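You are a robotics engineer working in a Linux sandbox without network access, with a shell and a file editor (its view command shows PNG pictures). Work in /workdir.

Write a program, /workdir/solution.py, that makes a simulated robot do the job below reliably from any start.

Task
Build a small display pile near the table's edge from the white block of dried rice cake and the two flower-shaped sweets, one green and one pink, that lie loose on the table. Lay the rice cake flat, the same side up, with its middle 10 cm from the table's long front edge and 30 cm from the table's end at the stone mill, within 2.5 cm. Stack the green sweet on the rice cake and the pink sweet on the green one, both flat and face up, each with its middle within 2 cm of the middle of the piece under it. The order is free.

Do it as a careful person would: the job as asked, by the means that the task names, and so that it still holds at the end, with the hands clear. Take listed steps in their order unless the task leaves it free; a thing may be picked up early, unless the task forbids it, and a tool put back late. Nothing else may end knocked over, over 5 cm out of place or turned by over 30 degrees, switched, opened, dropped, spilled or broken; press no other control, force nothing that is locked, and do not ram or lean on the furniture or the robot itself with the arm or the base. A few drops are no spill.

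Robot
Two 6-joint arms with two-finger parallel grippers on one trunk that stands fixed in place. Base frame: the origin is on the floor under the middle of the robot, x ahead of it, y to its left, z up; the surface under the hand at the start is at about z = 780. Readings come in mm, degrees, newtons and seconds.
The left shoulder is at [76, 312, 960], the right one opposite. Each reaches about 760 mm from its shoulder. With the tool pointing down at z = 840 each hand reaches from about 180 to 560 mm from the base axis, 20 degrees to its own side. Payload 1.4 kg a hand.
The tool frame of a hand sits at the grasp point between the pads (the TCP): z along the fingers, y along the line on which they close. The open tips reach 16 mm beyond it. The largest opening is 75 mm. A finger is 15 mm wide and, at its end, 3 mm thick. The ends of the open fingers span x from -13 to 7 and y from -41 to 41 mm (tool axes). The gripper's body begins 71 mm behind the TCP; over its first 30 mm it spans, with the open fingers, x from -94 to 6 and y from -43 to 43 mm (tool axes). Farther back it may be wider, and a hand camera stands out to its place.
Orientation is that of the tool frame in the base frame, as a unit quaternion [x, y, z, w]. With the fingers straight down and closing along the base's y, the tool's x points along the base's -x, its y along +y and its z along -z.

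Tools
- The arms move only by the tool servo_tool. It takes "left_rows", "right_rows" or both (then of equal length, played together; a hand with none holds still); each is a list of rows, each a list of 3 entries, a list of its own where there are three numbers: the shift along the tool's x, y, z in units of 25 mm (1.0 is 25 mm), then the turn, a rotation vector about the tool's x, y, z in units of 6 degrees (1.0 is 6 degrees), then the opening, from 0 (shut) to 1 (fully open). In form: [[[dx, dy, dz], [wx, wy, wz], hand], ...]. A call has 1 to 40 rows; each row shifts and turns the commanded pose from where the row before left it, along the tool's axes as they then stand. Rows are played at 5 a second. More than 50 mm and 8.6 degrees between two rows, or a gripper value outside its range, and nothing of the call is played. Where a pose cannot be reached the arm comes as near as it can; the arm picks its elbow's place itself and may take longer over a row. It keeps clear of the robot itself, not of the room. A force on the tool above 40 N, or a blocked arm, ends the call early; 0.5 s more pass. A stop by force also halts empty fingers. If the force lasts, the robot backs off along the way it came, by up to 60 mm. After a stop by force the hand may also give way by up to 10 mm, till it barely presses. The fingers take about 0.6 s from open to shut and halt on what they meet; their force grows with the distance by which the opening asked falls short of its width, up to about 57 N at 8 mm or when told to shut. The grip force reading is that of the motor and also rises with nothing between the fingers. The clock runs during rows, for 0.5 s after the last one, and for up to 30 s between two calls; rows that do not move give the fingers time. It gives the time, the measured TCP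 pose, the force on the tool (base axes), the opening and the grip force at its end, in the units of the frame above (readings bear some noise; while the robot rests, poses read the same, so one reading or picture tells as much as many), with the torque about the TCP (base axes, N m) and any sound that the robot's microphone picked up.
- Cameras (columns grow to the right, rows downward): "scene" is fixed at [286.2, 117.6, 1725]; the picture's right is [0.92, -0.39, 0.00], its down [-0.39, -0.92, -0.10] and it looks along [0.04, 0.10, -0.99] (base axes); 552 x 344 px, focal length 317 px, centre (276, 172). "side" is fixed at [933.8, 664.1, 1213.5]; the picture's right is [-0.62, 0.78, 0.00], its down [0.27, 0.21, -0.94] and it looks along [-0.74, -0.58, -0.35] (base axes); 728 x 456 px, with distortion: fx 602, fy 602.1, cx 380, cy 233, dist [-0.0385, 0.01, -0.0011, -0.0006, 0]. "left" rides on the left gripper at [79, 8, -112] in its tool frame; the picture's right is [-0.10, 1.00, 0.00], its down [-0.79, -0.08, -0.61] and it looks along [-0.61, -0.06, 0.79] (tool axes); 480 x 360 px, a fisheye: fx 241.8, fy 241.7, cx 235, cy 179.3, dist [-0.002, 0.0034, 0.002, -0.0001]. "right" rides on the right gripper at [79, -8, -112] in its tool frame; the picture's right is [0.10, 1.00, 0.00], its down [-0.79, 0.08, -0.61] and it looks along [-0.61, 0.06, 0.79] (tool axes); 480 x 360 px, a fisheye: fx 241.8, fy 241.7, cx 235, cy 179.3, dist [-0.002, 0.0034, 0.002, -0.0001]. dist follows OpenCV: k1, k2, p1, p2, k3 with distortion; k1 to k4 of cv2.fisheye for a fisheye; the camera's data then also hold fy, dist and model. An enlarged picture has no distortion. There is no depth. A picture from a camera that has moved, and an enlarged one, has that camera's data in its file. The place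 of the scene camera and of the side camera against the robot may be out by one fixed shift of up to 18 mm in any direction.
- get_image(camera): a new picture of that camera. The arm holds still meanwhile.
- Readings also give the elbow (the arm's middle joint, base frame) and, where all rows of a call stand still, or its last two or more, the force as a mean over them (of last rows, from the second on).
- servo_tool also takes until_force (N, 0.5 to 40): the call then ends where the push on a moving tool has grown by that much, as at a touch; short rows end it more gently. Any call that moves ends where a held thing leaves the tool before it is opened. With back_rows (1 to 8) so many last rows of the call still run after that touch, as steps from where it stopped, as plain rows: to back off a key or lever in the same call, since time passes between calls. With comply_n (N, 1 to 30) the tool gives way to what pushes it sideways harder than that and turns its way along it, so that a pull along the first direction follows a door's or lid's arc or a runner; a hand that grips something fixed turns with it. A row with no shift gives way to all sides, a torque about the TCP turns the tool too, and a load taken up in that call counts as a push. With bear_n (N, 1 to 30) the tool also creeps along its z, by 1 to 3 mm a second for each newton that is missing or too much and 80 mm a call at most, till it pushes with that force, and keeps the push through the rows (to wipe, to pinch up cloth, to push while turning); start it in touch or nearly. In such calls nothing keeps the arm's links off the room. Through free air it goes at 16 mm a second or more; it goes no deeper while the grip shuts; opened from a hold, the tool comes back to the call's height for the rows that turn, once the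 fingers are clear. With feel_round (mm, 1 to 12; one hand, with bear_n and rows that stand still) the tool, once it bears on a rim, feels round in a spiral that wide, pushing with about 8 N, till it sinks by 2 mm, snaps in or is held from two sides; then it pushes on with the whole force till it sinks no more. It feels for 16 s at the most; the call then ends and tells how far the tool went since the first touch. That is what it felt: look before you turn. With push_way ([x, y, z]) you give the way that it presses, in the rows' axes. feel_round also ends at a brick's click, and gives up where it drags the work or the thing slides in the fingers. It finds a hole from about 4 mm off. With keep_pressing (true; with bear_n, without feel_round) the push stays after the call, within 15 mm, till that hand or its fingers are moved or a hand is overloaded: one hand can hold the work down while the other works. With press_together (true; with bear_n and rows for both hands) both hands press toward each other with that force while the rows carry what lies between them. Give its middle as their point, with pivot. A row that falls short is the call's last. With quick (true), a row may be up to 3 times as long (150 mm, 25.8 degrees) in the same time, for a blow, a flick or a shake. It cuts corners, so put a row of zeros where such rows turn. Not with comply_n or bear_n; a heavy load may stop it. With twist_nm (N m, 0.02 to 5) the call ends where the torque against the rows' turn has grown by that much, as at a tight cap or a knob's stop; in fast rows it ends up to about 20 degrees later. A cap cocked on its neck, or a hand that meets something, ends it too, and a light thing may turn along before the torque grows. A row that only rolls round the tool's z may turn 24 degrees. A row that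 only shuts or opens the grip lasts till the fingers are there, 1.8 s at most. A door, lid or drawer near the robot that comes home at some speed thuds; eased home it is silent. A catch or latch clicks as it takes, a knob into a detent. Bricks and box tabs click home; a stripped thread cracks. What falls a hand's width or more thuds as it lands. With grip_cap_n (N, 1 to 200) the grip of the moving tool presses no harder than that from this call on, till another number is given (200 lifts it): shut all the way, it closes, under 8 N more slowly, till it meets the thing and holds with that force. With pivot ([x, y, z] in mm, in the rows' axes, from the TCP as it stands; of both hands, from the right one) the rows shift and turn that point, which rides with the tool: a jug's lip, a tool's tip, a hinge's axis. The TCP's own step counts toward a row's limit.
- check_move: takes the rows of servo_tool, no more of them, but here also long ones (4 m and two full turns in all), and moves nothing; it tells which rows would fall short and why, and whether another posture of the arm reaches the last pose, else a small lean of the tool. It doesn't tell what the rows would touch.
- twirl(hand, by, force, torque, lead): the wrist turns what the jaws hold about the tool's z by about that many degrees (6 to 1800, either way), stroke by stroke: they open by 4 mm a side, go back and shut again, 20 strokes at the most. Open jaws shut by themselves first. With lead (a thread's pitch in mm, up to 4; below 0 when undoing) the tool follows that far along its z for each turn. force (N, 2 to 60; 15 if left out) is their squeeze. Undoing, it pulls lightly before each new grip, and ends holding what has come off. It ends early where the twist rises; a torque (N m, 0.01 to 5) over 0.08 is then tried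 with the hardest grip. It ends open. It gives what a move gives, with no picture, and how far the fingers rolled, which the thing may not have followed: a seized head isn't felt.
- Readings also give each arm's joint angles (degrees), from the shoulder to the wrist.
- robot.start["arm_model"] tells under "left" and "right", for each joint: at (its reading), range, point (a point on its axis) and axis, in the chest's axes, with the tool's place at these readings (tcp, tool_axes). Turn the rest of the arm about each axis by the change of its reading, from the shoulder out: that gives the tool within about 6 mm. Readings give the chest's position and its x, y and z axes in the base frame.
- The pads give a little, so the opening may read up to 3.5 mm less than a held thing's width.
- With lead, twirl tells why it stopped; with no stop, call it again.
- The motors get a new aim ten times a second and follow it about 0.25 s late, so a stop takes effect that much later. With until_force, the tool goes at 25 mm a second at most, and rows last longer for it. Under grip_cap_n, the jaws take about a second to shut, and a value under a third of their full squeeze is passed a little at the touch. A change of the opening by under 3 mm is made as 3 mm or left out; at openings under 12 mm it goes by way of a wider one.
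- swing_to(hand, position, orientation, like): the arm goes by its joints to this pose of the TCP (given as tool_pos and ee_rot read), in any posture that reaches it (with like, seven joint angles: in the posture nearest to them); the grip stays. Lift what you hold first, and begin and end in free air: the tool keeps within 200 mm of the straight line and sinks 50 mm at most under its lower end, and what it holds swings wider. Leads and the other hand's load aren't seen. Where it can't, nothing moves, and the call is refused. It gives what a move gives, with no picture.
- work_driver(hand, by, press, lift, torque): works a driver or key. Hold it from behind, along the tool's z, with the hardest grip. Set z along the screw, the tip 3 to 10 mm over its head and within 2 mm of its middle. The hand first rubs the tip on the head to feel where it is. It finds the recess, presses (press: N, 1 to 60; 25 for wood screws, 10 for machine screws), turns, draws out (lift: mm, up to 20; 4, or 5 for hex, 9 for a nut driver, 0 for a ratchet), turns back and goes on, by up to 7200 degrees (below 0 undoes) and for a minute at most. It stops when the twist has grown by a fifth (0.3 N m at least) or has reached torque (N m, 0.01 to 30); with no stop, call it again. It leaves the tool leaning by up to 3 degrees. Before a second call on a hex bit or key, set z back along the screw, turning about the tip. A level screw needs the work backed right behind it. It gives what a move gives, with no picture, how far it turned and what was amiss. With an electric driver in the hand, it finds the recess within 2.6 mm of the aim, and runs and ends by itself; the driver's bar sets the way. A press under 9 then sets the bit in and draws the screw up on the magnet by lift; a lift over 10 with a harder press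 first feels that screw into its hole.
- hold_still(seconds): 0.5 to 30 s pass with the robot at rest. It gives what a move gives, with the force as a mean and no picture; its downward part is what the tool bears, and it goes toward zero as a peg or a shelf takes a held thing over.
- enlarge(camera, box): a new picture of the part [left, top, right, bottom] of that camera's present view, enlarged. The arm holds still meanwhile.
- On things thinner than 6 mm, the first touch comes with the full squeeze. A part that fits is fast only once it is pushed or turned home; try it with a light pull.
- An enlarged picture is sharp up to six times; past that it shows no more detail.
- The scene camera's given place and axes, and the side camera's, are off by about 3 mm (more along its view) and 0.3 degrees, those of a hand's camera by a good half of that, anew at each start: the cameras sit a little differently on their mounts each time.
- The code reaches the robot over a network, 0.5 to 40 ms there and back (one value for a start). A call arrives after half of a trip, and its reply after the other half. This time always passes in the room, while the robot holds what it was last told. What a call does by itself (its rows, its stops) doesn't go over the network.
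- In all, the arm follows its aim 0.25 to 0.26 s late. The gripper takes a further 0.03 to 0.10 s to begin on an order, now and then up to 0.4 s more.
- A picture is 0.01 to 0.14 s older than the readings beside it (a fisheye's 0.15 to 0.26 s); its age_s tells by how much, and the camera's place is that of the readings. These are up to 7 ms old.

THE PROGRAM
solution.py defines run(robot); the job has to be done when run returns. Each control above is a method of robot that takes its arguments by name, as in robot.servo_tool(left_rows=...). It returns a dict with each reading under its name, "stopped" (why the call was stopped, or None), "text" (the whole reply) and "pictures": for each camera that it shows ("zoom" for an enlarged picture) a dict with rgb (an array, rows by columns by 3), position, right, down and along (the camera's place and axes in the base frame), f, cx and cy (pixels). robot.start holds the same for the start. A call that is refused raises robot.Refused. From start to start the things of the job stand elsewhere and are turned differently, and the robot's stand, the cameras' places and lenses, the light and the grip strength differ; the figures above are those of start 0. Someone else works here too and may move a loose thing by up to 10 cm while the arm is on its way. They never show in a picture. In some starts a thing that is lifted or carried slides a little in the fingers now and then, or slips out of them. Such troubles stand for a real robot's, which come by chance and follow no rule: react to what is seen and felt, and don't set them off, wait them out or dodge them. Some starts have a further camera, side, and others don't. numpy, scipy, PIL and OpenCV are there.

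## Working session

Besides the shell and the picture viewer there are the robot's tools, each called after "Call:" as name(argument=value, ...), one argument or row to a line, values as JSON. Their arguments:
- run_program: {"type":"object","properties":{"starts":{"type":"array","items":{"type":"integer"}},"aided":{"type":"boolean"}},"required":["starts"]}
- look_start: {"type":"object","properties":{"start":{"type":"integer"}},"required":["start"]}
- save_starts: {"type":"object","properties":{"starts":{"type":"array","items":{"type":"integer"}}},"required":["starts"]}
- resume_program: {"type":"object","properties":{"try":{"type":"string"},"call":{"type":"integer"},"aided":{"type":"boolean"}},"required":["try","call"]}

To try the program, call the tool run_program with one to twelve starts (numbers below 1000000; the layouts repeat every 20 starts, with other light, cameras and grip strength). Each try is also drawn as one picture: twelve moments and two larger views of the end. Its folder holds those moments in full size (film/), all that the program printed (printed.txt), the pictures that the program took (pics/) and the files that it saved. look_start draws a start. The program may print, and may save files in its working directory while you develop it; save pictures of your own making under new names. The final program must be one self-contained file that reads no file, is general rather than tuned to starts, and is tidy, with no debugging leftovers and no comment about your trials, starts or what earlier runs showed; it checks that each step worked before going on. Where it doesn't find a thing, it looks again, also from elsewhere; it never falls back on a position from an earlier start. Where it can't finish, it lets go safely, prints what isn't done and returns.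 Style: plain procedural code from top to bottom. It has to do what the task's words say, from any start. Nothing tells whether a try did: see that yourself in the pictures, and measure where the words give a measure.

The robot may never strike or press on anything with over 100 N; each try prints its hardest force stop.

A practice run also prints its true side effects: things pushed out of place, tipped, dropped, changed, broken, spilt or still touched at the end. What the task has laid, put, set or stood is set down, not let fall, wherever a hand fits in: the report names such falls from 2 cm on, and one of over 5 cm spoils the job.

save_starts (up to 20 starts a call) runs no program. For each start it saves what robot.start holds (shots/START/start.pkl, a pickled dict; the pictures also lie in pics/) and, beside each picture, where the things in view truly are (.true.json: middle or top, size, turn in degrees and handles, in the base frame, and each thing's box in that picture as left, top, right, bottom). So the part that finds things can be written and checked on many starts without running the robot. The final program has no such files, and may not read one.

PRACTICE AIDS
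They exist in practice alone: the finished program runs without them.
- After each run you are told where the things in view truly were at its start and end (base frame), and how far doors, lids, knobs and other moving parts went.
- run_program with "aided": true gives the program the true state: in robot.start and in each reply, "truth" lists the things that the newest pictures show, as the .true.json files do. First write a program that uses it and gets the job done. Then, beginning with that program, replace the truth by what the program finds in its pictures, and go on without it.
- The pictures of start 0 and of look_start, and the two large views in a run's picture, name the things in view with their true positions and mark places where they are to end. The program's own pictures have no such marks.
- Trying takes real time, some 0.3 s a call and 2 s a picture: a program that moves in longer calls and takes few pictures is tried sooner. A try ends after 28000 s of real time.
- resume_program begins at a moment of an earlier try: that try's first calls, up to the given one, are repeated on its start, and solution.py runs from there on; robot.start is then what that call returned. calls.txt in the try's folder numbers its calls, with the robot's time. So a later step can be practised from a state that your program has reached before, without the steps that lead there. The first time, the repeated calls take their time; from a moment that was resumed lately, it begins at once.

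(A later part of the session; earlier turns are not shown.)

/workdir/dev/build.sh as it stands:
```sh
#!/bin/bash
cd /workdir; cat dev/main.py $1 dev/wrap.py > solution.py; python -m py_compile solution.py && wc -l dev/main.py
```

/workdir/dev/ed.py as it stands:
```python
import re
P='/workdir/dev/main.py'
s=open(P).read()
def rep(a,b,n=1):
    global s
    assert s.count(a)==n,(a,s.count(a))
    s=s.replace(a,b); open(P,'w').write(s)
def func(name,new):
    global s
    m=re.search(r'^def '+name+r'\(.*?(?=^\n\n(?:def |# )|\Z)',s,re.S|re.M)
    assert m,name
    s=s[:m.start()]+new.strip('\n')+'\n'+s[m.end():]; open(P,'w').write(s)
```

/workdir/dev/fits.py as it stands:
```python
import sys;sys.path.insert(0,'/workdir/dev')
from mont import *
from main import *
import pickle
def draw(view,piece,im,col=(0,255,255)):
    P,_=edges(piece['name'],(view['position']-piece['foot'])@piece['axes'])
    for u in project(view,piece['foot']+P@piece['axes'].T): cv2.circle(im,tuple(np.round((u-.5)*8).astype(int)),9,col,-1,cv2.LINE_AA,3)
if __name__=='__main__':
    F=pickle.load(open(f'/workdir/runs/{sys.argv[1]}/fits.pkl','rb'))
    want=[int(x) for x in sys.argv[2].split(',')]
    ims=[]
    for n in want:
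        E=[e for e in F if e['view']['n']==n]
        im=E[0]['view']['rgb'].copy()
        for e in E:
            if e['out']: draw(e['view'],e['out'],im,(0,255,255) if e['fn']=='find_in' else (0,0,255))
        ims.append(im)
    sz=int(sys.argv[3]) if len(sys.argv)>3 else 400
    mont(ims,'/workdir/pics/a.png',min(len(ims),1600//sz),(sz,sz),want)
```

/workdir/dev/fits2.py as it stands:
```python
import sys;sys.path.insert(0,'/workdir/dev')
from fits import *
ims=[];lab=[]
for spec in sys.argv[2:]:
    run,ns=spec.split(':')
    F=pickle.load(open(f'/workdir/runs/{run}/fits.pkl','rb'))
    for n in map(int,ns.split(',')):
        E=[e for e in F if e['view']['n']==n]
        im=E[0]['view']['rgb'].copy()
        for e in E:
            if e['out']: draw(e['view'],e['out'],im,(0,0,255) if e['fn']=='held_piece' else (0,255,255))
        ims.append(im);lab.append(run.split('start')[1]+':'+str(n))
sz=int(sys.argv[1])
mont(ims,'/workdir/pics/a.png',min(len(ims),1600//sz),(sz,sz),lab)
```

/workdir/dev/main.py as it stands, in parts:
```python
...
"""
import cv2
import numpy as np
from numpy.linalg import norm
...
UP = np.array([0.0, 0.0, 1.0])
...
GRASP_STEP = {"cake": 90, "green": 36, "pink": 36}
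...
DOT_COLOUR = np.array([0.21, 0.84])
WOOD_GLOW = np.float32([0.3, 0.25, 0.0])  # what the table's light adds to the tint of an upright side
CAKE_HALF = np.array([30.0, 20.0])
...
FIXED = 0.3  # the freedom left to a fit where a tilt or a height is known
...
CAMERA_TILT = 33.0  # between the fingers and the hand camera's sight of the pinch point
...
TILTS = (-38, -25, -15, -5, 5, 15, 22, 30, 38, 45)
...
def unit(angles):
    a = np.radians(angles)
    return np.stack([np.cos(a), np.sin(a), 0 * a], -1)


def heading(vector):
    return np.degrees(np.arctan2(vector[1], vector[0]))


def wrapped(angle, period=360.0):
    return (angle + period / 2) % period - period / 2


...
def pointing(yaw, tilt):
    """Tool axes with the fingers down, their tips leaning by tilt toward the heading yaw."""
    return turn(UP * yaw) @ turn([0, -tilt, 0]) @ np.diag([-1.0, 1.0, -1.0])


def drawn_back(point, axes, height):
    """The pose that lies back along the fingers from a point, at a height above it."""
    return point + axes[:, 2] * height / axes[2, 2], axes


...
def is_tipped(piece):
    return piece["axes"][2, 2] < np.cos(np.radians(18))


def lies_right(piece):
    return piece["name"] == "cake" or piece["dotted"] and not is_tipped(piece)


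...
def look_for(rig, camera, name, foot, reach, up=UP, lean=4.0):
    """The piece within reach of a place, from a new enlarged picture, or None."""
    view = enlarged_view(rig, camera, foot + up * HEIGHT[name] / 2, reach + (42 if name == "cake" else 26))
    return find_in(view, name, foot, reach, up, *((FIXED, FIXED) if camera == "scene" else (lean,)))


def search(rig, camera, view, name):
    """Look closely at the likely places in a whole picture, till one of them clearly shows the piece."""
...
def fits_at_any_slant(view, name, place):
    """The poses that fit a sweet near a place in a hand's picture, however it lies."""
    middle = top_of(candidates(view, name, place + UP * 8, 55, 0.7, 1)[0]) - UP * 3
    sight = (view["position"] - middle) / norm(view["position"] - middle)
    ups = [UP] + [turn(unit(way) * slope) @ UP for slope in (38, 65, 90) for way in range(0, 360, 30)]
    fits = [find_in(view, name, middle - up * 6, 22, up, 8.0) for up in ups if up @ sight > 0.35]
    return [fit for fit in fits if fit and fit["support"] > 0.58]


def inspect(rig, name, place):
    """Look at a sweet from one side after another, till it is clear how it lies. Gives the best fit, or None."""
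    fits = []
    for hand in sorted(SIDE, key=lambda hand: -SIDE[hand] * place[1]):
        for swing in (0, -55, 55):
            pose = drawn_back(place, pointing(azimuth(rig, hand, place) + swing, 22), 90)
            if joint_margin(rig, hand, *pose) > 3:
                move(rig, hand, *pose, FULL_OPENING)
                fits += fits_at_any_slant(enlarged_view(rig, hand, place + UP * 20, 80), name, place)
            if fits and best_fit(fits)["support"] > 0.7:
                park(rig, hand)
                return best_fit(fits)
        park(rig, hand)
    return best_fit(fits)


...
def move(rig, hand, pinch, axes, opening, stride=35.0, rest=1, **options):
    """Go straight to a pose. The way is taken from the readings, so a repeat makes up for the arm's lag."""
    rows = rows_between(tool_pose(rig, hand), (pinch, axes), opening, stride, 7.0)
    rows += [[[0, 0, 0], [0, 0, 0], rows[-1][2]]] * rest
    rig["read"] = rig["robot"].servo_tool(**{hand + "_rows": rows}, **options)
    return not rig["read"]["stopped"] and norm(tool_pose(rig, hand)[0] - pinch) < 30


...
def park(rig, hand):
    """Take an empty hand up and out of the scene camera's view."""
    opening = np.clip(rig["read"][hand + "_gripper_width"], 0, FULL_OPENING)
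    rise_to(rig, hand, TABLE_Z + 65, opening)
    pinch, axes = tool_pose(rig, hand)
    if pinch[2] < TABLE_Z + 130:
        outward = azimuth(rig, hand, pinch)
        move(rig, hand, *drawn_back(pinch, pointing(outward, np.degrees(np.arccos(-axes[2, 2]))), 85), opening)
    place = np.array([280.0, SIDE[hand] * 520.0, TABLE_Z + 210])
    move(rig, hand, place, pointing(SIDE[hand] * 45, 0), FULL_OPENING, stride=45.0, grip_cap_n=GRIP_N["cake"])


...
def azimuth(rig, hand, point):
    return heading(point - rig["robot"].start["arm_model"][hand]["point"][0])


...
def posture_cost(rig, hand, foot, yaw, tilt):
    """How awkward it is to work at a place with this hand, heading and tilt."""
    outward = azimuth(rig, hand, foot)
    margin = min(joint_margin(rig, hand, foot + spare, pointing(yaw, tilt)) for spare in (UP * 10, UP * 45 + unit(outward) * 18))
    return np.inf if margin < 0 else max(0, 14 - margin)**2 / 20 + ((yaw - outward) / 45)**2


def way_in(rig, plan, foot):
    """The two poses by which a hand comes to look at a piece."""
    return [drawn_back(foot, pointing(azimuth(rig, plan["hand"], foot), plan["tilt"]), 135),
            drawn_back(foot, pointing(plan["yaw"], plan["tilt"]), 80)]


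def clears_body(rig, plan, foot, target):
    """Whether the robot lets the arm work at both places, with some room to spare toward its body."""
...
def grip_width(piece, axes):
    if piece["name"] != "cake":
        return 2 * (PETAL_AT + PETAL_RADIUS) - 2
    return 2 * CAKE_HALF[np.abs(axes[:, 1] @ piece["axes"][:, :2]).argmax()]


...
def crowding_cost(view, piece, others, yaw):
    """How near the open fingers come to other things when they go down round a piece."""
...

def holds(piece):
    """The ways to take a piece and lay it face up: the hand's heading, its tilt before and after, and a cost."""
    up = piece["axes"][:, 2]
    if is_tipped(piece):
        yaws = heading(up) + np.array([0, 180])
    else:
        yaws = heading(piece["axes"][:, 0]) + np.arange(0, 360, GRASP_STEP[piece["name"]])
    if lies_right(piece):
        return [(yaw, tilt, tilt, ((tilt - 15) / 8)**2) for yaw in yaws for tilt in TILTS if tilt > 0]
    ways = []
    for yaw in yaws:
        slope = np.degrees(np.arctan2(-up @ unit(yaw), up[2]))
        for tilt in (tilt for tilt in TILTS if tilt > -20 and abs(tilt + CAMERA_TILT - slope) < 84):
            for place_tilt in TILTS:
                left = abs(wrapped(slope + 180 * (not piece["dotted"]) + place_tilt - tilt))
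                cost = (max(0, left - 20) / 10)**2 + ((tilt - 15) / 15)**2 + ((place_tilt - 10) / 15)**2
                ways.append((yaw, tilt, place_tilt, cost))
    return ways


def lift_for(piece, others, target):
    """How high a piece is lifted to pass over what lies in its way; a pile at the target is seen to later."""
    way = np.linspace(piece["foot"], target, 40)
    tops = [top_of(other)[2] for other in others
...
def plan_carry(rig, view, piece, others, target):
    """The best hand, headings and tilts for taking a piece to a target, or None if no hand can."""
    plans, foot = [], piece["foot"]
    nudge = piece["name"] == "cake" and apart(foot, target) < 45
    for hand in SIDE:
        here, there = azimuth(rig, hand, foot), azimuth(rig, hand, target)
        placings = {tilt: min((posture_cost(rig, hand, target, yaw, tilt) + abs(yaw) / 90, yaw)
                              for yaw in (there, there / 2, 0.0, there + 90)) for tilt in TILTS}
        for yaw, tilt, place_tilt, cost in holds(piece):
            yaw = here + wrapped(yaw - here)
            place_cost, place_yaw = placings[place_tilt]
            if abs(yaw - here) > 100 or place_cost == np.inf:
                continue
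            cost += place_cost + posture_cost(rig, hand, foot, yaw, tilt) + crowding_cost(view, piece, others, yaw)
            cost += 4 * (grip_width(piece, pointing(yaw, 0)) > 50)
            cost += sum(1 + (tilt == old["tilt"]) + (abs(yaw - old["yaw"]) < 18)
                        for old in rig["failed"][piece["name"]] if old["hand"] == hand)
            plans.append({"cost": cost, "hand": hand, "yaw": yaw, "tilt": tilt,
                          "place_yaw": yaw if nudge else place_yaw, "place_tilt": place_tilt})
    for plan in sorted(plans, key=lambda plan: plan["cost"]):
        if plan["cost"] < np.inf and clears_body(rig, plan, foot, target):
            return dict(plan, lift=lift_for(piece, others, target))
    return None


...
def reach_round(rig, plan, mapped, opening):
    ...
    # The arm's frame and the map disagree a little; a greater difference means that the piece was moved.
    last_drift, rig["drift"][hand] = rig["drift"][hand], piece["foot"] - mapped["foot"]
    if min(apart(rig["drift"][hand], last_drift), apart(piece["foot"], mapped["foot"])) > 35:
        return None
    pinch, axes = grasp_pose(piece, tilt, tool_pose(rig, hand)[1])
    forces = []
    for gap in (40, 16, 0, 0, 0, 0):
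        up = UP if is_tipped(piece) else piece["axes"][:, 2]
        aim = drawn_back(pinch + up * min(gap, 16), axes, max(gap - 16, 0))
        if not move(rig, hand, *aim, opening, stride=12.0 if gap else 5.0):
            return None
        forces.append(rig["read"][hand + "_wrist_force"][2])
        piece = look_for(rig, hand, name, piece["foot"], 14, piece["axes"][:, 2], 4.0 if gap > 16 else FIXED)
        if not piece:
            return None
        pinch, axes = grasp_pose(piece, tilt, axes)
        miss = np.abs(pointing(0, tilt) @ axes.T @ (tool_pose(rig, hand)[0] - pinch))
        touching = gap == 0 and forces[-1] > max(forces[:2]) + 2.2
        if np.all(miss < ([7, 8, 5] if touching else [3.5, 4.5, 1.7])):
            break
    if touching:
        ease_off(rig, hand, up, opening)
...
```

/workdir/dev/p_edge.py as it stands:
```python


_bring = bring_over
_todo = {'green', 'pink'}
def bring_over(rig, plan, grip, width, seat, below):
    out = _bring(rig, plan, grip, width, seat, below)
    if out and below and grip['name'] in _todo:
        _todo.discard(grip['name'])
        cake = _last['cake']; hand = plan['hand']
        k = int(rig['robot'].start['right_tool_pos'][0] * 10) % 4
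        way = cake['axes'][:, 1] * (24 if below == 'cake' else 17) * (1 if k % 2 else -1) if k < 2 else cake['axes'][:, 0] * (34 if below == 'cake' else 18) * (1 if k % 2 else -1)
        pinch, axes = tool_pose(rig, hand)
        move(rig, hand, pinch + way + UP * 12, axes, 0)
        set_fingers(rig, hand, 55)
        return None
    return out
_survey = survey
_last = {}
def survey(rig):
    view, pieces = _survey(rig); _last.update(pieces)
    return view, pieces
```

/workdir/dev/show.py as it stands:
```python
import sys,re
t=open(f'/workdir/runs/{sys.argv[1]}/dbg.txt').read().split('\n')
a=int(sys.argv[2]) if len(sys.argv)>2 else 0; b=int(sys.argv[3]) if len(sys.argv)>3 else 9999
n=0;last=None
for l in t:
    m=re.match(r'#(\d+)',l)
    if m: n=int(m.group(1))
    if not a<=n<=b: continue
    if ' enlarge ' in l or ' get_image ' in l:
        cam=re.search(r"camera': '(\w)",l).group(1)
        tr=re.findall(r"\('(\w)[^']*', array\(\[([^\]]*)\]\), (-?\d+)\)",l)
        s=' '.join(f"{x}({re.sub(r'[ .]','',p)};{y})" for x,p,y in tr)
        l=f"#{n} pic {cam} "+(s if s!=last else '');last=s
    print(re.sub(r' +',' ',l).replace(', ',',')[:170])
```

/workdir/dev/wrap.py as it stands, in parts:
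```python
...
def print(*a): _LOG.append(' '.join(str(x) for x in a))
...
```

```bash
cd /workdir && python dev/show.py 019_start61 213 222 | cut -c1-120 | grep -v check_move; python dev/fits2.py 320 019_start61:147,217,219,221,225
```

```text
#213 t285.3 l rows15 [323. 71. 920.] F[-0.7,1.3,1.7] w52.6 g0.1 j[41,-9,0,136,8,90,1] 
#214 t286.6 l rows4 [388.8 57.8 868.5] F[-5.3,2.1,0.2] w52.6 g0.0 j[31,12,0,126,1,70,-22] 
#215 pic l d(368,-172,787;11) p(434,-25,786;13) p(343,-20,786;-137)
 > find_in green [428.9 -33.1 797.1] up[0.9 5.5] yaw13 s0.73 c0.08 d0
#216 t289.0 l rows7 [413. 3.1 855.8] F[-3.4,1.7,1.3] w52.6 g0.0 j[34,23,0,118,-7,69,-15] 
#217 pic l 
 > find_in green [427.5 -35.3 794.5] up[1.2 6. ] yaw12 s0.76 c0.08 d0
#218 t290.6 l rows5 [423.9 -24.5 828.6] F[-2.9,1.8,1.6] w52.6 g0.2 j[36,31,0,114,-11,69,-13] 
#219 pic l 
 > find_in green [428.6 -35.2 792.3] up[1.2 6.1] yaw12 s0.69 c0.09 d0
#220 t292.2 l rows5 [426.8 -28. 813.8] F[-1.7,2.1,2.0] w52.6 g0.0 j[36,34,0,114,-15,70,-13] 
#221 pic l 
 > find_in green [423.3 -25.3 793.4] up[1.1 6. ] yaw10 s0.56 c0.09 d0
#222 t293.7 l rows4 [420.4 -19.2 805.5] F[3.6,-3.3,-2.0] w52.6 g0.1 j[36,34,0,116,-16,68,-15] 
```

View /workdir/pics/a.png

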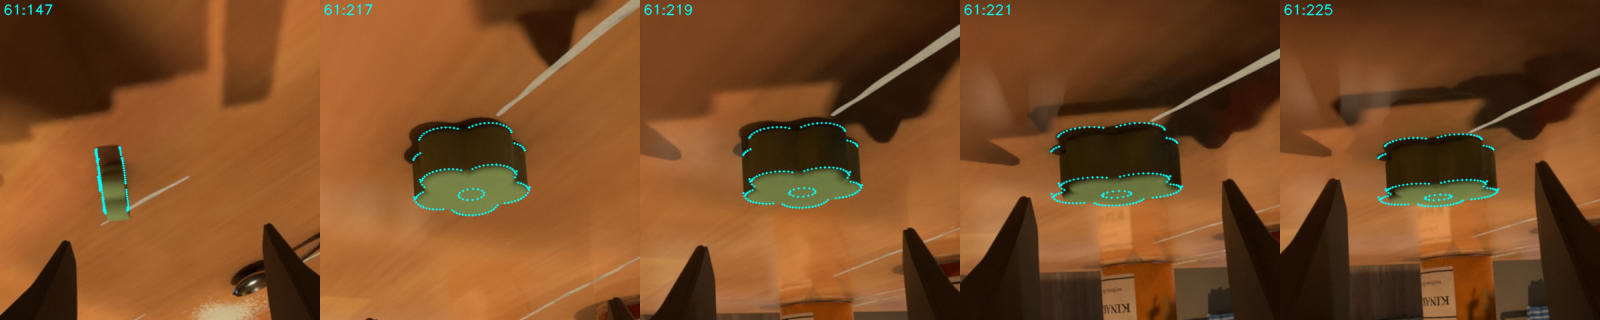

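```bash
cd /workdir && python - <<'E'
import re
for run in ('019_start61','019_start436'):
    L=open(f'runs/{run}/dbg.txt').read().split('\n')
    n=0;out=[]
    for l in L:
        m=re.match(r'#(\d+)',l)
        if m: n=int(m.group(1))
        if 'plan_carry {' in l or 'turn_over' in l or 'fits_at' in l: out.append((n,re.sub(' +',' ',l)[:120]))
    for o in (out[-4:] if '61' in run else out[4:14]): print(*o)
E
python dev/show.py 019_start61 1004 1015 | cut -c1-120 | grep -v check_move
```

```text
988  > turn_over False
1001  > fits_at_any_slant pink [351.8 2.4 817.6] up[41.3 39.4] yaw-50 s0.74 c0.01 d0
1011  > plan_carry {'cost': 22.6, 'hand': 'left', 'yaw': -136.4, 'tilt': 5.0, 'place_yaw': -19.3, 'place_tilt': 45.0, 'lift':
1016  > turn_over False
179  > fits_at_any_slant None
181  > fits_at_any_slant green [ 456.8 -154. 800.4] up[-34.1 45.9] yaw38 s0.67 c0.28 d0
183  > fits_at_any_slant green [ 449.7 -156.1 803.7] up[ 35.3 -45.1] yaw38 s0.68 c0.07 d1
187  > fits_at_any_slant green [ 455.5 -188.6 815.5] up[-36.9 43. ] yaw43 s0.70 c0.27 d0
194  > plan_carry {'cost': 13.0, 'hand': 'right', 'yaw': -49.3, 'tilt': 5.0, 'place_yaw': 21.4, 'place_tilt': 45.0, 'lift': 
197  > turn_over False
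210  > fits_at_any_slant None
212  > fits_at_any_slant green [ 457.6 -156. 802.2] up[-34.3 45.8] yaw38 s0.61 c0.29 d0
214  > fits_at_any_slant green [ 450.4 -161.5 806.4] up[ 36. -44.5] yaw38 s0.67 c0.10 d1
228  > fits_at_any_slant None
 > plan_carry {'cost': 22.6,'hand': 'left','yaw': -136.4,'tilt': 5.0,'place_yaw': -19.3,'place_tilt': 45.0,'lift': 18.4}
#1012 t1366.7 l rows14 [346.9 13.1 966.6] F[-1.1,0.3,0.3] w51.1 g0.0 j[45,36,0,59,79,89,0] 
#1013 t1370.8 l rows15 [355.7 12. 901.2] F[-0.7,1.3,-1.6] w51.5 g0.1 j[48,34,0,78,69,85,-88] 
#1014 pic l d(368,-172,787;11) p(369,-172,801;49) p(368,10,795;133)
 > find_in pink [354.1 -6.6 805.2] up[39.6 40.8] yaw-54 s0.61 c0.26 d0
#1015 t1373.4 l rows5 [363.6 -2.4 868. ] F[-2.1,3.1,1.0] w54.1 g0.1 j[49,37,0,80,61,85,-86] 
```

```bash
cd /workdir && python dev/show.py 019_start436 194 197 | cut -c1-120 | grep -v check_move; python dev/fits2.py 228 019_start61:1001,1014,1016 019_start436:181,183,187,197
```

```text
 > plan_carry {'cost': 13.0,'hand': 'right','yaw': -49.3,'tilt': 5.0,'place_yaw': 21.4,'place_tilt': 45.0,'lift': 36.8}
#195 t246.9 r rows11 [ 442.6 -194.2 959. ] F[-10.3,-3.4,-2.6] w52.7 g0.1 j[15,34,0,64,77,90,0] 
#196 t249.7 r rows11 [ 449.9 -181.2 904.2] F[2.1,1.9,0.7] w52.7 g0.1 j[13,35,0,75,68,95,62] 
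#197 pic r d(423,-116,787;132) p(451,-162,795;40) p(415,99,786;-119)
 > find_in None
 > reach_round None
 > turn_over False
```

View /workdir/pics/a.png

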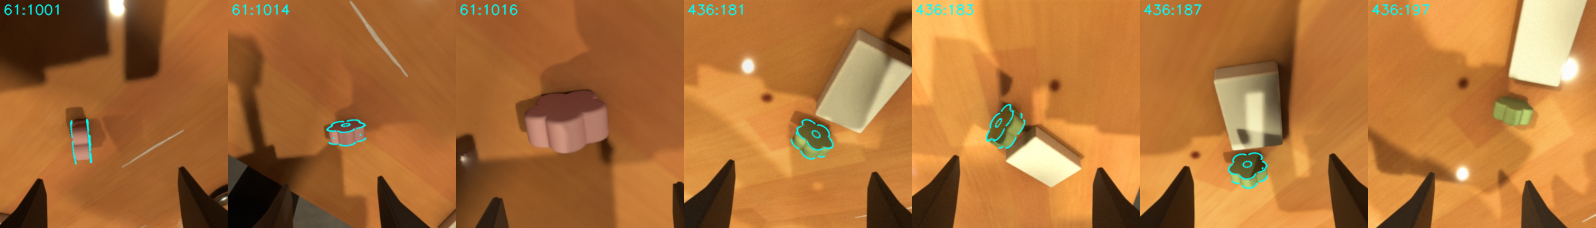

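```bash
cd /workdir/dev && python - <<'E'
from ed import *
func('drawn_back','''
def drawn_back(point, yaw, tilt, height):
    """The place at a height above a point from which fingers of this heading and tilt point at it."""
    return point + (UP - unit(yaw) * np.tan(np.radians(tilt))) * height
''')
rep('''WOOD_GLOW = np.float32([0.3, 0.25, 0.0])''','''WOOD_GLOW = np.float32([0.25, 0.2, 0.0])''')
rep('''    sight = (view["position"] - middle) / norm(view["position"] - middle)
''','''    sight = (view["position"] - middle) / norm(view["position"] - middle)
''')
rep('''if fit and fit["support"] > 0.58]''','''if fit and fit["support"] > 0.58 and fit["axes"][:, 2] @ sight > 0.35]''')
rep('''            pose = drawn_back(place, pointing(azimuth(rig, hand, place) + swing, 22), 90)
''','''            yaw = azimuth(rig, hand, place) + swing
            pose = drawn_back(place, yaw, 25, 90), pointing(yaw, 22)
''')
rep('''        outward = azimuth(rig, hand, pinch)
        move(rig, hand, *drawn_back(pinch, pointing(outward, np.degrees(np.arccos(-axes[2, 2]))), 85), opening)
''','''        outward, tilt = azimuth(rig, hand, pinch), np.degrees(np.arccos(-axes[2, 2]))
        move(rig, hand, drawn_back(pinch, outward, tilt, 85), pointing(outward, tilt), opening)
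''')
func('way_in','''
def way_in(rig, plan, foot):
    """The two poses by which a hand comes to look at a piece."""
    outward, yaw, tilt = azimuth(rig, plan["hand"], foot), plan["yaw"], plan["tilt"]
    return [(drawn_back(foot, outward, tilt, 135), pointing(outward, tilt)),
            (drawn_back(foot, yaw, plan["approach"], 80), pointing(yaw, tilt))]
''')
func('holds','''
def holds(piece):
    """The ways to take a piece and lay it face up: the hand's heading, its tilt before and after, and a cost.

    The approach is the tilt of the hand's way down, which has to keep the piece's seen side in view.
    """
    up = piece["axes"][:, 2]
    if is_tipped(piece):
        yaws = heading(up) + np.array([0, 180])
    else:
        yaws = heading(piece["axes"][:, 0]) + np.arange(0, 360, GRASP_STEP[piece["name"]])
    if lies_right(piece):
        return [{"yaw": yaw, "tilt": tilt, "place_tilt": tilt, "approach": tilt, "cost": ((tilt - 15) / 8)**2}
                for yaw in yaws for tilt in TILTS if tilt > 0]
    ways = []
    for yaw, tilt, place_tilt in itertools.product(yaws, TILTS, TILTS):
        slope = np.degrees(np.arctan2(-up @ unit(yaw), up[2]))
        left = abs(wrapped(slope + 180 * (not piece["dotted"]) + place_tilt - tilt))
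        if tilt > -20 and -57 < tilt + CAMERA_TILT - slope < 84:
            ways.append({"yaw": yaw, "tilt": tilt, "place_tilt": place_tilt, "approach": max(tilt, slope - 50),
                         "cost": (max(0, left - 20) / 10)**2 + ((tilt - 15) / 15)**2 + ((place_tilt - 10) / 15)**2})
    return ways
''')
rep('''import cv2
''','''import itertools

import cv2
''')
rep('''        for yaw, tilt, place_tilt, cost in holds(piece):
            yaw = here + wrapped(yaw - here)
            place_cost, place_yaw = placings[place_tilt]
            if abs(yaw - here) > 100 or place_cost == np.inf:
                continue
            cost += place_cost + posture_cost(rig, hand, foot, yaw, tilt) + crowding_cost(view, piece, others, yaw)
            cost += 4 * (grip_width(piece, pointing(yaw, 0)) > 50)
''','''        for hold in holds(piece):
            yaw, tilt = here + wrapped(hold["yaw"] - here), hold["tilt"]
            place_cost, place_yaw = placings[hold["place_tilt"]]
            if abs(yaw - here) > 115 or place_cost == np.inf:
                continue
            cost = hold["cost"] + place_cost + posture_cost(rig, hand, foot, yaw, tilt)
            cost += crowding_cost(view, piece, others, yaw) + 4 * (grip_width(piece, pointing(yaw, 0)) > 50)
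''')
rep('''            plans.append({"cost": cost, "hand": hand, "yaw": yaw, "tilt": tilt,
                          "place_yaw": yaw if nudge else place_yaw, "place_tilt": place_tilt})
''','''            plans.append(dict(hold, cost=cost, hand=hand, yaw=yaw, place_yaw=yaw if nudge else place_yaw))
''')
rep('''        aim = drawn_back(pinch + up * min(gap, 16), axes, max(gap - 16, 0))
        if not move(rig, hand, *aim, opening, stride=12.0 if gap else 5.0):
            return None
        forces.append(rig["read"][hand + "_wrist_force"][2])
        piece = look_for(rig, hand, name, piece["foot"], 14, piece["axes"][:, 2], 4.0 if gap > 16 else FIXED)
''','''        aim = drawn_back(pinch + up * min(gap, 16), plan["yaw"], plan["approach"], max(gap - 16, 0))
        if not move(rig, hand, aim, axes, opening, stride=12.0 if gap else 5.0):
            return None
        forces.append(rig["read"][hand + "_wrist_force"][2])
        if gap or tilt < 40 or is_tipped(piece):  # else the camera would see a flat piece almost edge on
            piece = look_for(rig, hand, name, piece["foot"], 14, piece["axes"][:, 2], 4.0 if gap > 16 else FIXED)
''')
E
cd .. && python - <<'E'
s=open('dev/score.py').read()
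s=s.replace("""m=re.search(r"cost': ([\\d.]+), 'hand': '(\\w).*'tilt': (-?\\d+).*'place_tilt': (-?\\d+)",l);steps[-1]+=f':{m.group(2)}{m.group(3)}'+(f'>{m.group(4)}' if m.group(4)!=m.group(3) else '')""","""p=eval(l.split('plan_carry')[1]);steps[-1]+=f":{p['hand'][0]}{p['tilt']:.0f}"+(f">{p['place_tilt']:.0f}" if p['tilt']!=p['place_tilt'] else '')""")
open('dev/score.py','w').write(s)
E
dev/build.sh dev/p_edge.py
```

```text
937 dev/main.py
```

Call:
run_program(
  starts=[436,61,63,4,7,12],
  aided=true,
)

```text
start 436: the program ran to its end; ended at 863 s after 536 calls; force stops 0; side effects: sweet tipped; picture: runs/020_start436/film.png
truly, at the start (base frame, mm): dried rice cake middle [403.0, 211.0, 787.0], turned 133.0 degrees; table front strip top [460.0, 330.0, 780.0], turned -90.0 degrees; pressed sugar sweet middle [472.0, 80.0, 786.0], turned 56.0 degrees; pressed sugar sweet middle [415.0, 99.0, 786.0], turned -119.0 degrees; wooden paddle middle [625.0, 332.0, 784.0], turned -86.0 degrees; teaspoon middle [615.0, 130.0, 787.0], turned -84.0 degrees; kitchen timer dial middle [710.0, 240.0, 828.0], turned to 0.0 degrees (shut 0.0, open 355.0); kitchen timer middle [710.0, 240.0, 797.0], turned -90.0 degrees; tin lid middle [705.0, 410.0, 859.0], turned -98.0 degrees; matcha tin middle [705.0, 410.0, 822.0], turned -98.0 degrees; tin lid middle [680.0, -120.0, 859.0], turned -98.0 degrees
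truly, at the end (base frame, mm): dried rice cake middle [424.0, -105.0, 787.0], turned 132.0 degrees; table front strip top [460.0, 330.0, 780.0], turned -90.0 degrees; pressed sugar sweet middle [428.0, -102.0, 801.0], turned 48.0 degrees; pressed sugar sweet middle [451.0, -150.0, 786.0], turned -135.0 degrees; kitchen scale tare button middle [682.0, 510.0, 799.0], slid to -0.0 (shut 0.0, open 2.0)
truly, parts that move: kitchen timer dial turns from 0 (shut) to 355 (open) degrees: 0 at the start, 0 to 0 on the way, 0 at the end; kitchen scale tare button slides from 0 (shut) to 2 (open) mm: -0 at the start, -0 to -0 on the way, -0 at the end; induction plate heat dial turns from 210 (shut) to 0 (open) degrees: 210 at the start, 210 to 210 on the way, 210 at the end
845 lines; The pile isn't finished: the pink sweet wasn't found

start 61: the program ran to its end; ended at 965 s after 672 calls; force stops 0; side effects: none; picture: runs/020_start61/film.png
truly, at the start (base frame, mm): dried rice cake middle [337.0, 60.0, 787.0], turned 106.0 degrees; table front strip top [410.0, 280.0, 780.0], turned -90.0 degrees; pressed sugar sweet middle [474.0, -27.0, 786.0], turned -83.0 degrees; pressed sugar sweet middle [343.0, -20.0, 786.0], turned -137.0 degrees; teaspoon middle [565.0, 80.0, 787.0], turned -84.0 degrees; tin lid middle [630.0, -170.0, 859.0], turned -98.0 degrees; soybean tin middle [630.0, -170.0, 822.0], turned -98.0 degrees; wooden paddle middle [575.0, 282.0, 784.0], turned -86.0 degrees; tin lid middle [630.0, -380.0, 859.0], turned -98.0 degrees; soybean flour tin middle [630.0, -380.0, 822.0], turned -98.0 degrees; kitchen timer dial middle [660.0, 190.0, 828.0], turned to 0.0 degrees (shut 0.0, open 355.0); kitchen timer middle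 [660.0, 190.0, 797.0], turned -90.0 degrees; induction plate heat dial middle [739.0, 40.0, 817.0], turned to 210.0 degrees (shut 210.0, open 0.0); tin lid middle [655.0, 360.0, 859.0], turned -98.0 degrees; matcha tin middle [655.0, 360.0, 822.0], turned -98.0 degrees
truly, at the end (base frame, mm): dried rice cake middle [370.0, -177.0, 787.0], turned 126.0 degrees; table front strip top [410.0, 280.0, 780.0], turned -90.0 degrees; pressed sugar sweet middle [369.0, -177.0, 801.0], turned -94.0 degrees; pressed sugar sweet middle [367.0, -177.0, 814.0], turned 155.0 degrees; tin lid middle [630.0, -380.0, 859.0], turned -98.0 degrees; kitchen scale tare button middle [632.0, 460.0, 799.0], slid to -0.0 (shut 0.0, open 2.0); soybean flour tin middle [630.0, -380.0, 822.0], turned -98.0 degrees; tin lid middle [655.0, 360.0, 859.0], turned -98.0 degrees; matcha tin middle [655.0, 360.0, 822.0], turned -98.0 degrees; wooden paddle middle [575.0, 282.0, 784.0], turned -86.0 degrees
truly, parts that move: kitchen timer dial turns from 0 (shut) to 355 (open) degrees: 0 at the start, 0 to 0 on the way, 0 at the end; induction plate heat dial turns from 210 (shut) to 0 (open) degrees: 210 at the start, 210 to 210 on the way, 210 at the end; kitchen scale tare button slides from 0 (shut) to 2 (open) mm: -0 at the start, -0 to -0 on the way, -0 at the end
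1028 lines; The pile is built.

start 63: the program ran to its end; ended at 499 s after 367 calls; force stops 0; side effects: none; picture: runs/020_start63/film.png
truly, at the start (base frame, mm): dried rice cake middle [521.0, 207.0, 787.0], turned -140.0 degrees; table front strip top [460.0, 380.0, 780.0], turned -90.0 degrees; pressed sugar sweet middle [552.0, 53.0, 786.0], turned -15.0 degrees; pressed sugar sweet middle [340.0, 149.0, 786.0], turned -179.0 degrees; tin lid middle [680.0, -70.0, 859.0], turned -98.0 degrees; teaspoon middle [615.0, 180.0, 787.0], turned -84.0 degrees; soybean tin middle [680.0, -70.0, 822.0], turned -98.0 degrees
truly, at the end (base frame, mm): dried rice cake middle [414.0, -73.0, 787.0], turned 132.0 degrees; table front strip top [460.0, 380.0, 780.0], turned -90.0 degrees; pressed sugar sweet middle [415.0, -75.0, 801.0], turned -12.0 degrees; pressed sugar sweet middle [413.0, -77.0, 814.0], turned -92.0 degrees; wooden paddle middle [625.0, 382.0, 784.0], turned -86.0 degrees
truly, parts that move: kitchen timer dial turns from 0 (shut) to 355 (open) degrees: 0 at the start, 0 to 0 on the way, 0 at the end; induction plate heat dial turns from 210 (shut) to 0 (open) degrees: 210 at the start, 210 to 210 on the way, 210 at the end
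543 lines; The pile is built.

start 4: the program ran to its end; ended at 757 s after 737 calls; force stops 0; side effects: sweet tipped; picture: runs/020_start4/film.png
truly, at the start (base frame, mm): dried rice cake middle [360.0, 138.0, 787.0], turned 80.0 degrees; table front strip top [410.0, 280.0, 780.0], turned -90.0 degrees; pressed sugar sweet middle [502.0, -26.0, 786.0], turned 49.0 degrees; pressed sugar sweet middle [386.0, -37.0, 786.0], turned -138.0 degrees; tin lid middle [630.0, -170.0, 859.0], turned -98.0 degrees; soybean tin middle [630.0, -170.0, 822.0], turned -98.0 degrees; teaspoon middle [565.0, 80.0, 787.0], turned -84.0 degrees; tin lid middle [630.0, -380.0, 859.0], turned -98.0 degrees; soybean flour tin middle [630.0, -380.0, 822.0], turned -98.0 degrees; wooden paddle middle [575.0, 282.0, 784.0], turned -86.0 degrees; small dish middle [758.0, -280.0, 792.0], turned -90.0 degrees; induction plate heat dial middle [739.0, 40.0, 817.0], turned to 210.0 degrees (shut 210.0, open 0.0); kitchen timer dial middle [660.0, 190.0, 828.0], turned to 0.0 degrees (shut 0.0, open 355.0)
truly, at the end (base frame, mm): dried rice cake middle [366.0, -169.0, 787.0], turned 13.0 degrees; table front strip top [410.0, 280.0, 780.0], turned -90.0 degrees; pressed sugar sweet middle [320.0, -181.0, 796.0], turned 14.0 degrees; pressed sugar sweet middle [386.0, -37.0, 786.0], turned -138.0 degrees; tin lid middle [630.0, -380.0, 859.0], turned -98.0 degrees; kitchen scale tare button middle [632.0, 460.0, 799.0], slid to -0.0 (shut 0.0, open 2.0); soybean flour tin middle [630.0, -380.0, 822.0], turned -98.0 degrees; wooden paddle middle [575.0, 282.0, 784.0], turned -86.0 degrees
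truly, parts that move: induction plate heat dial turns from 210 (shut) to 0 (open) degrees: 210 at the start, 210 to 210 on the way, 210 at the end; kitchen timer dial turns from 0 (shut) to 355 (open) degrees: 0 at the start, 0 to 0 on the way, 0 at the end; kitchen scale tare button slides from 0 (shut) to 2 (open) mm: -0 at the start, -0 to -0 on the way, -0 at the end
1155 lines; The pile isn't finished: the pieces didn't stay where they were put

start 7: the program ran to its end; ended at 492 s after 924 calls; force stops 0; side effects: rice cake broken; picture: runs/020_start7/film.png
truly, at the start (base frame, mm): dried rice cake middle [422.0, 169.0, 787.0], turned -13.0 degrees; table front strip top [410.0, 330.0, 780.0], turned -90.0 degrees; pressed sugar sweet middle [483.0, -12.0, 786.0], turned 142.0 degrees; pressed sugar sweet middle [460.0, 49.0, 786.0], turned -28.0 degrees; tin lid middle [630.0, -120.0, 859.0], turned -98.0 degrees; soybean tin middle [630.0, -120.0, 822.0], turned -98.0 degrees; teaspoon middle [565.0, 130.0, 787.0], turned -84.0 degrees; wooden paddle middle [575.0, 332.0, 784.0], turned -86.0 degrees; tin lid middle [655.0, 410.0, 859.0], turned -98.0 degrees; kitchen scale tare button middle [632.0, 510.0, 799.0], slid to -0.0 (shut 0.0, open 2.0); matcha tin middle [655.0, 410.0, 822.0], turned -98.0 degrees
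truly, at the end (base frame, mm): dried rice cake middle [366.0, -107.0, 787.0], turned -54.0 degrees; table front strip top [410.0, 330.0, 780.0], turned -90.0 degrees; pressed sugar sweet middle [483.0, -12.0, 786.0], turned 142.0 degrees; pressed sugar sweet middle [460.0, 49.0, 786.0], turned -28.0 degrees; kitchen scale tare button middle [632.0, 510.0, 799.0], slid to -0.0 (shut 0.0, open 2.0); tin lid middle [655.0, 410.0, 859.0], turned -98.0 degrees; wooden paddle middle [575.0, 332.0, 784.0], turned -86.0 degrees; tin lid middle [630.0, -330.0, 859.0], turned -98.0 degrees; matcha tin middle [655.0, 410.0, 822.0], turned -98.0 degrees; soybean flour tin middle [630.0, -330.0, 822.0], turned -98.0 degrees
truly, parts that move: kitchen scale tare button slides from 0 (shut) to 2 (open) mm: -0 at the start, -0 to -0 on the way, -0 at the end; kitchen timer dial turns from 0 (shut) to 355 (open) degrees: 0 at the start, 0 to 0 on the way, 0 at the end; induction plate heat dial turns from 210 (shut) to 0 (open) degrees: 210 at the start, 210 to 210 on the way, 210 at the end
1286 lines; The pile isn't finished: the pieces didn't stay where they were put

start 12: the program ran to its end; ended at 468 s after 352 calls; force stops 0; side effects: none; picture: runs/020_start12/film.png
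truly, at the start (base frame, mm): dried rice cake middle [419.0, 202.0, 787.0], turned -102.0 degrees; table front strip top [410.0, 330.0, 780.0], turned -90.0 degrees; pressed sugar sweet middle [533.0, 2.0, 786.0], turned 68.0 degrees; pressed sugar sweet middle [386.0, 6.0, 786.0], turned -39.0 degrees; teaspoon middle [565.0, 130.0, 787.0], turned -84.0 degrees; wooden paddle middle [575.0, 332.0, 784.0], turned -86.0 degrees; tin lid middle [630.0, -120.0, 859.0], turned -98.0 degrees; soybean tin middle [630.0, -120.0, 822.0], turned -98.0 degrees; kitchen timer dial middle [660.0, 240.0, 828.0], turned to 0.0 degrees (shut 0.0, open 355.0); tin lid middle [630.0, -330.0, 859.0], turned -98.0 degrees; kitchen timer middle [660.0, 240.0, 797.0], turned -90.0 degrees; soybean flour tin middle [630.0, -330.0, 822.0], turned -98.0 degrees; tin lid middle [655.0, 410.0, 859.0], turned -98.0 degrees; matcha tin middle [655.0, 410.0, 822.0], turned -98.0 degrees; induction plate heat dial middle [739.0, 90.0, 817.0], turned to 210.0 degrees (shut 210.0, open 0.0); kitchen scale tare button middle [632.0, 510.0, 799.0], slid to -0.0 (shut 0.0, open 2.0)
truly, at the end (base frame, mm): dried rice cake middle [375.0, -120.0, 787.0], turned -54.0 degrees; table front strip top [410.0, 330.0, 780.0], turned -90.0 degrees; pressed sugar sweet middle [374.0, -117.0, 801.0], turned 53.0 degrees; pressed sugar sweet middle [375.0, -122.0, 814.0], turned 91.0 degrees; kitchen scale tare button middle [632.0, 510.0, 799.0], slid to -0.0 (shut 0.0, open 2.0); wooden paddle middle [575.0, 332.0, 784.0], turned -86.0 degrees; tin lid middle [630.0, -330.0, 859.0], turned -98.0 degrees; soybean flour tin middle [630.0, -330.0, 822.0], turned -98.0 degrees
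truly, parts that move: kitchen timer dial turns from 0 (shut) to 355 (open) degrees: 0 at the start, 0 to 0 on the way, 0 at the end; induction plate heat dial turns from 210 (shut) to 0 (open) degrees: 210 at the start, 210 to 210 on the way, 210 at the end; kitchen scale tare button slides from 0 (shut) to 2 (open) mm: -0 at the start, -0 to -0 on the way, -0 at the end
512 lines; The pile is built.
```

```bash
cd /workdir && ls && ls tries 2>/dev/null | tail -20; python dev/score.py 020
```

```text
__pycache__
dev
pics
runs
shots
solution.py
start0
summ.py
4 cake:r22 green:r22!B! [I up[-55.9_-11.8]s0.74] green*:r22>-38!RT! [I up[-55.7_-12.8]s0.74] green*:r22>-38!RT! [I up[-56.2_-10.6]s0.72] green*:r15>-38!RT! [I up[-55.6_-13.4]s0.72] green*:r22>-38!RT! [I up[-56.1_-10.9]s0.71] green*:r15>-38!RT! [I up[-55.5_-13.6]s0.74] green*:r22>-38!RT! [I up[-55.3_-14.4]s0.73] green*:r15>-38!RT! [I up[-55.9_-11.9]s0.75] green*:r22>-38!RT! [I up[-55.7_-12.4]s0.74] green*:r15>-38!RT! [I up[-55.9_-12._]s0.73] green*:r22>-38!RT! [I up[-56.__-11.4]s0.74] green*:r15>-38!RT! [I up[-56.2_-10.3]s0.71] green*:r22>-38!RT! [I up[-56.__-11.6]s0.73] green*:r15>-38!RT! [I up[-56.2_-10.6]s0.73] green*:r30>-25!RT! [I up[-55.6_-13.3]s0.73] green*:r5>-38!RT! [I up[-56.2_-10.5]s0.72] green*:r22>-38!RT! [I up[-56.__-11.9]s0.73] green*:r15>-38!RT! [I up[-55.5_-13.8]s0.71] green*:r5>-38!RT! [I up[-55.9_-11.8]s0.73] green*:r22>-38!RT! [I up[-55.6_-13.1]s0.73] green*:r15>-38!RT! [I up[-56.__-11.6]s0.72] green*:r5>-38!RT! [I up[-56.__-11.2]s0.74] green*:r22>-38!RT! {'short by'}
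7 cake:l22 cake:r15!R! cake:l15!R! cake:r22:l15!R! cake:l15:l15!R! cake:r15:l5!R! cake:l15:l5!R! cake:r22:l5!R! cake:l15:l5!R! cake:r15:l5!R! cake:r5:l5!R! cake:l15:l5!R! cake:r22:l5!R! cake:l15:l5!R! cake:r15:l5!R! cake:l15:l5!R! cake:r5:l5!R! cake:l15:l5!R! cake:r22:l5!R! cake:r15:l5!R! cake:l15:l5!R! cake:r5:l5!R! cake:l15:l5!R! cake:r15:l5!R! {'short by'}
12 cake:l22 cake:l22 green:r30!B! [I up[-0.4_-1.3]s0.89] green:l22 pink:r15!B! [I up[-0.3_-2.2]s0.83] pink*:l45>-38T [I up[-40.9_-40._]s0.71] pink*:l38>-5T pink:l22 None 
61 cake:r15!R! cake:l30 cake:l30 green:r22!B! [I up[-0.4_-1.2]s0.82] green*:l45>-38T [I up[-35.1_-45._]s0.72] green*:r45>5T green:r15 pink:r15!B! [I up[_0.2_-1.5]s0.84] pink*:l45>-38!RT! [I up[_0.__-1.6]s0.84] pink*:l45>-38!RT! [I up[_0.__-1.6]s0.84] pink*:l45>-38!RT! [I up[-0.1_-1.5]s0.84] pink*:l45>-38!RT! [I up[-0.3_-1.5]s0.84] pink*:l45>-38!RT! [I up[-0.2_-1.6]s0.84] pink*:l45>-38!RT! [I up[-0.1_-1.6]s0.84] pink*:l45>-38!RT! [I up[-0.2_-1.4]s0.84] pink*:l45>-38!RT! [I up[-0.1_-1.5]s0.83] pink*:l45>-38!RT! [I up[-0.3_-1.4]s0.84] pink*:r38>-38T [I up[-43.3__37._]s0.69] pink*:r15>45T pink:r22 None 
63 cake:l22 green:l30!B! [I up[_38.4_-42.4]s0.69] green*:r15>-38T green:r15!R! green:l22 pink:r22!B! [I up[-0._-0.]s0.82] pink*:l45>-38T [I up[-39.3_-41.7]s0.70] pink*:l38>-15T pink:r15 None 
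436 EBH cake:l30 cake:r15 green:l30!B! [I up[-42.4__38.4]s0.68] green*:r5>45T green:r15 pink:r30!B! [I up[-4.__-4.4]s0.84] pink*:l45>-38!RT! [I up[-3.6_-3._]s0.65] pink*:l45>-38!RT! [I up[-3.4_-2.2]s0.60] pink*:l45>-38!RT! [I None] pink [I None] pink [I None] pink 
```

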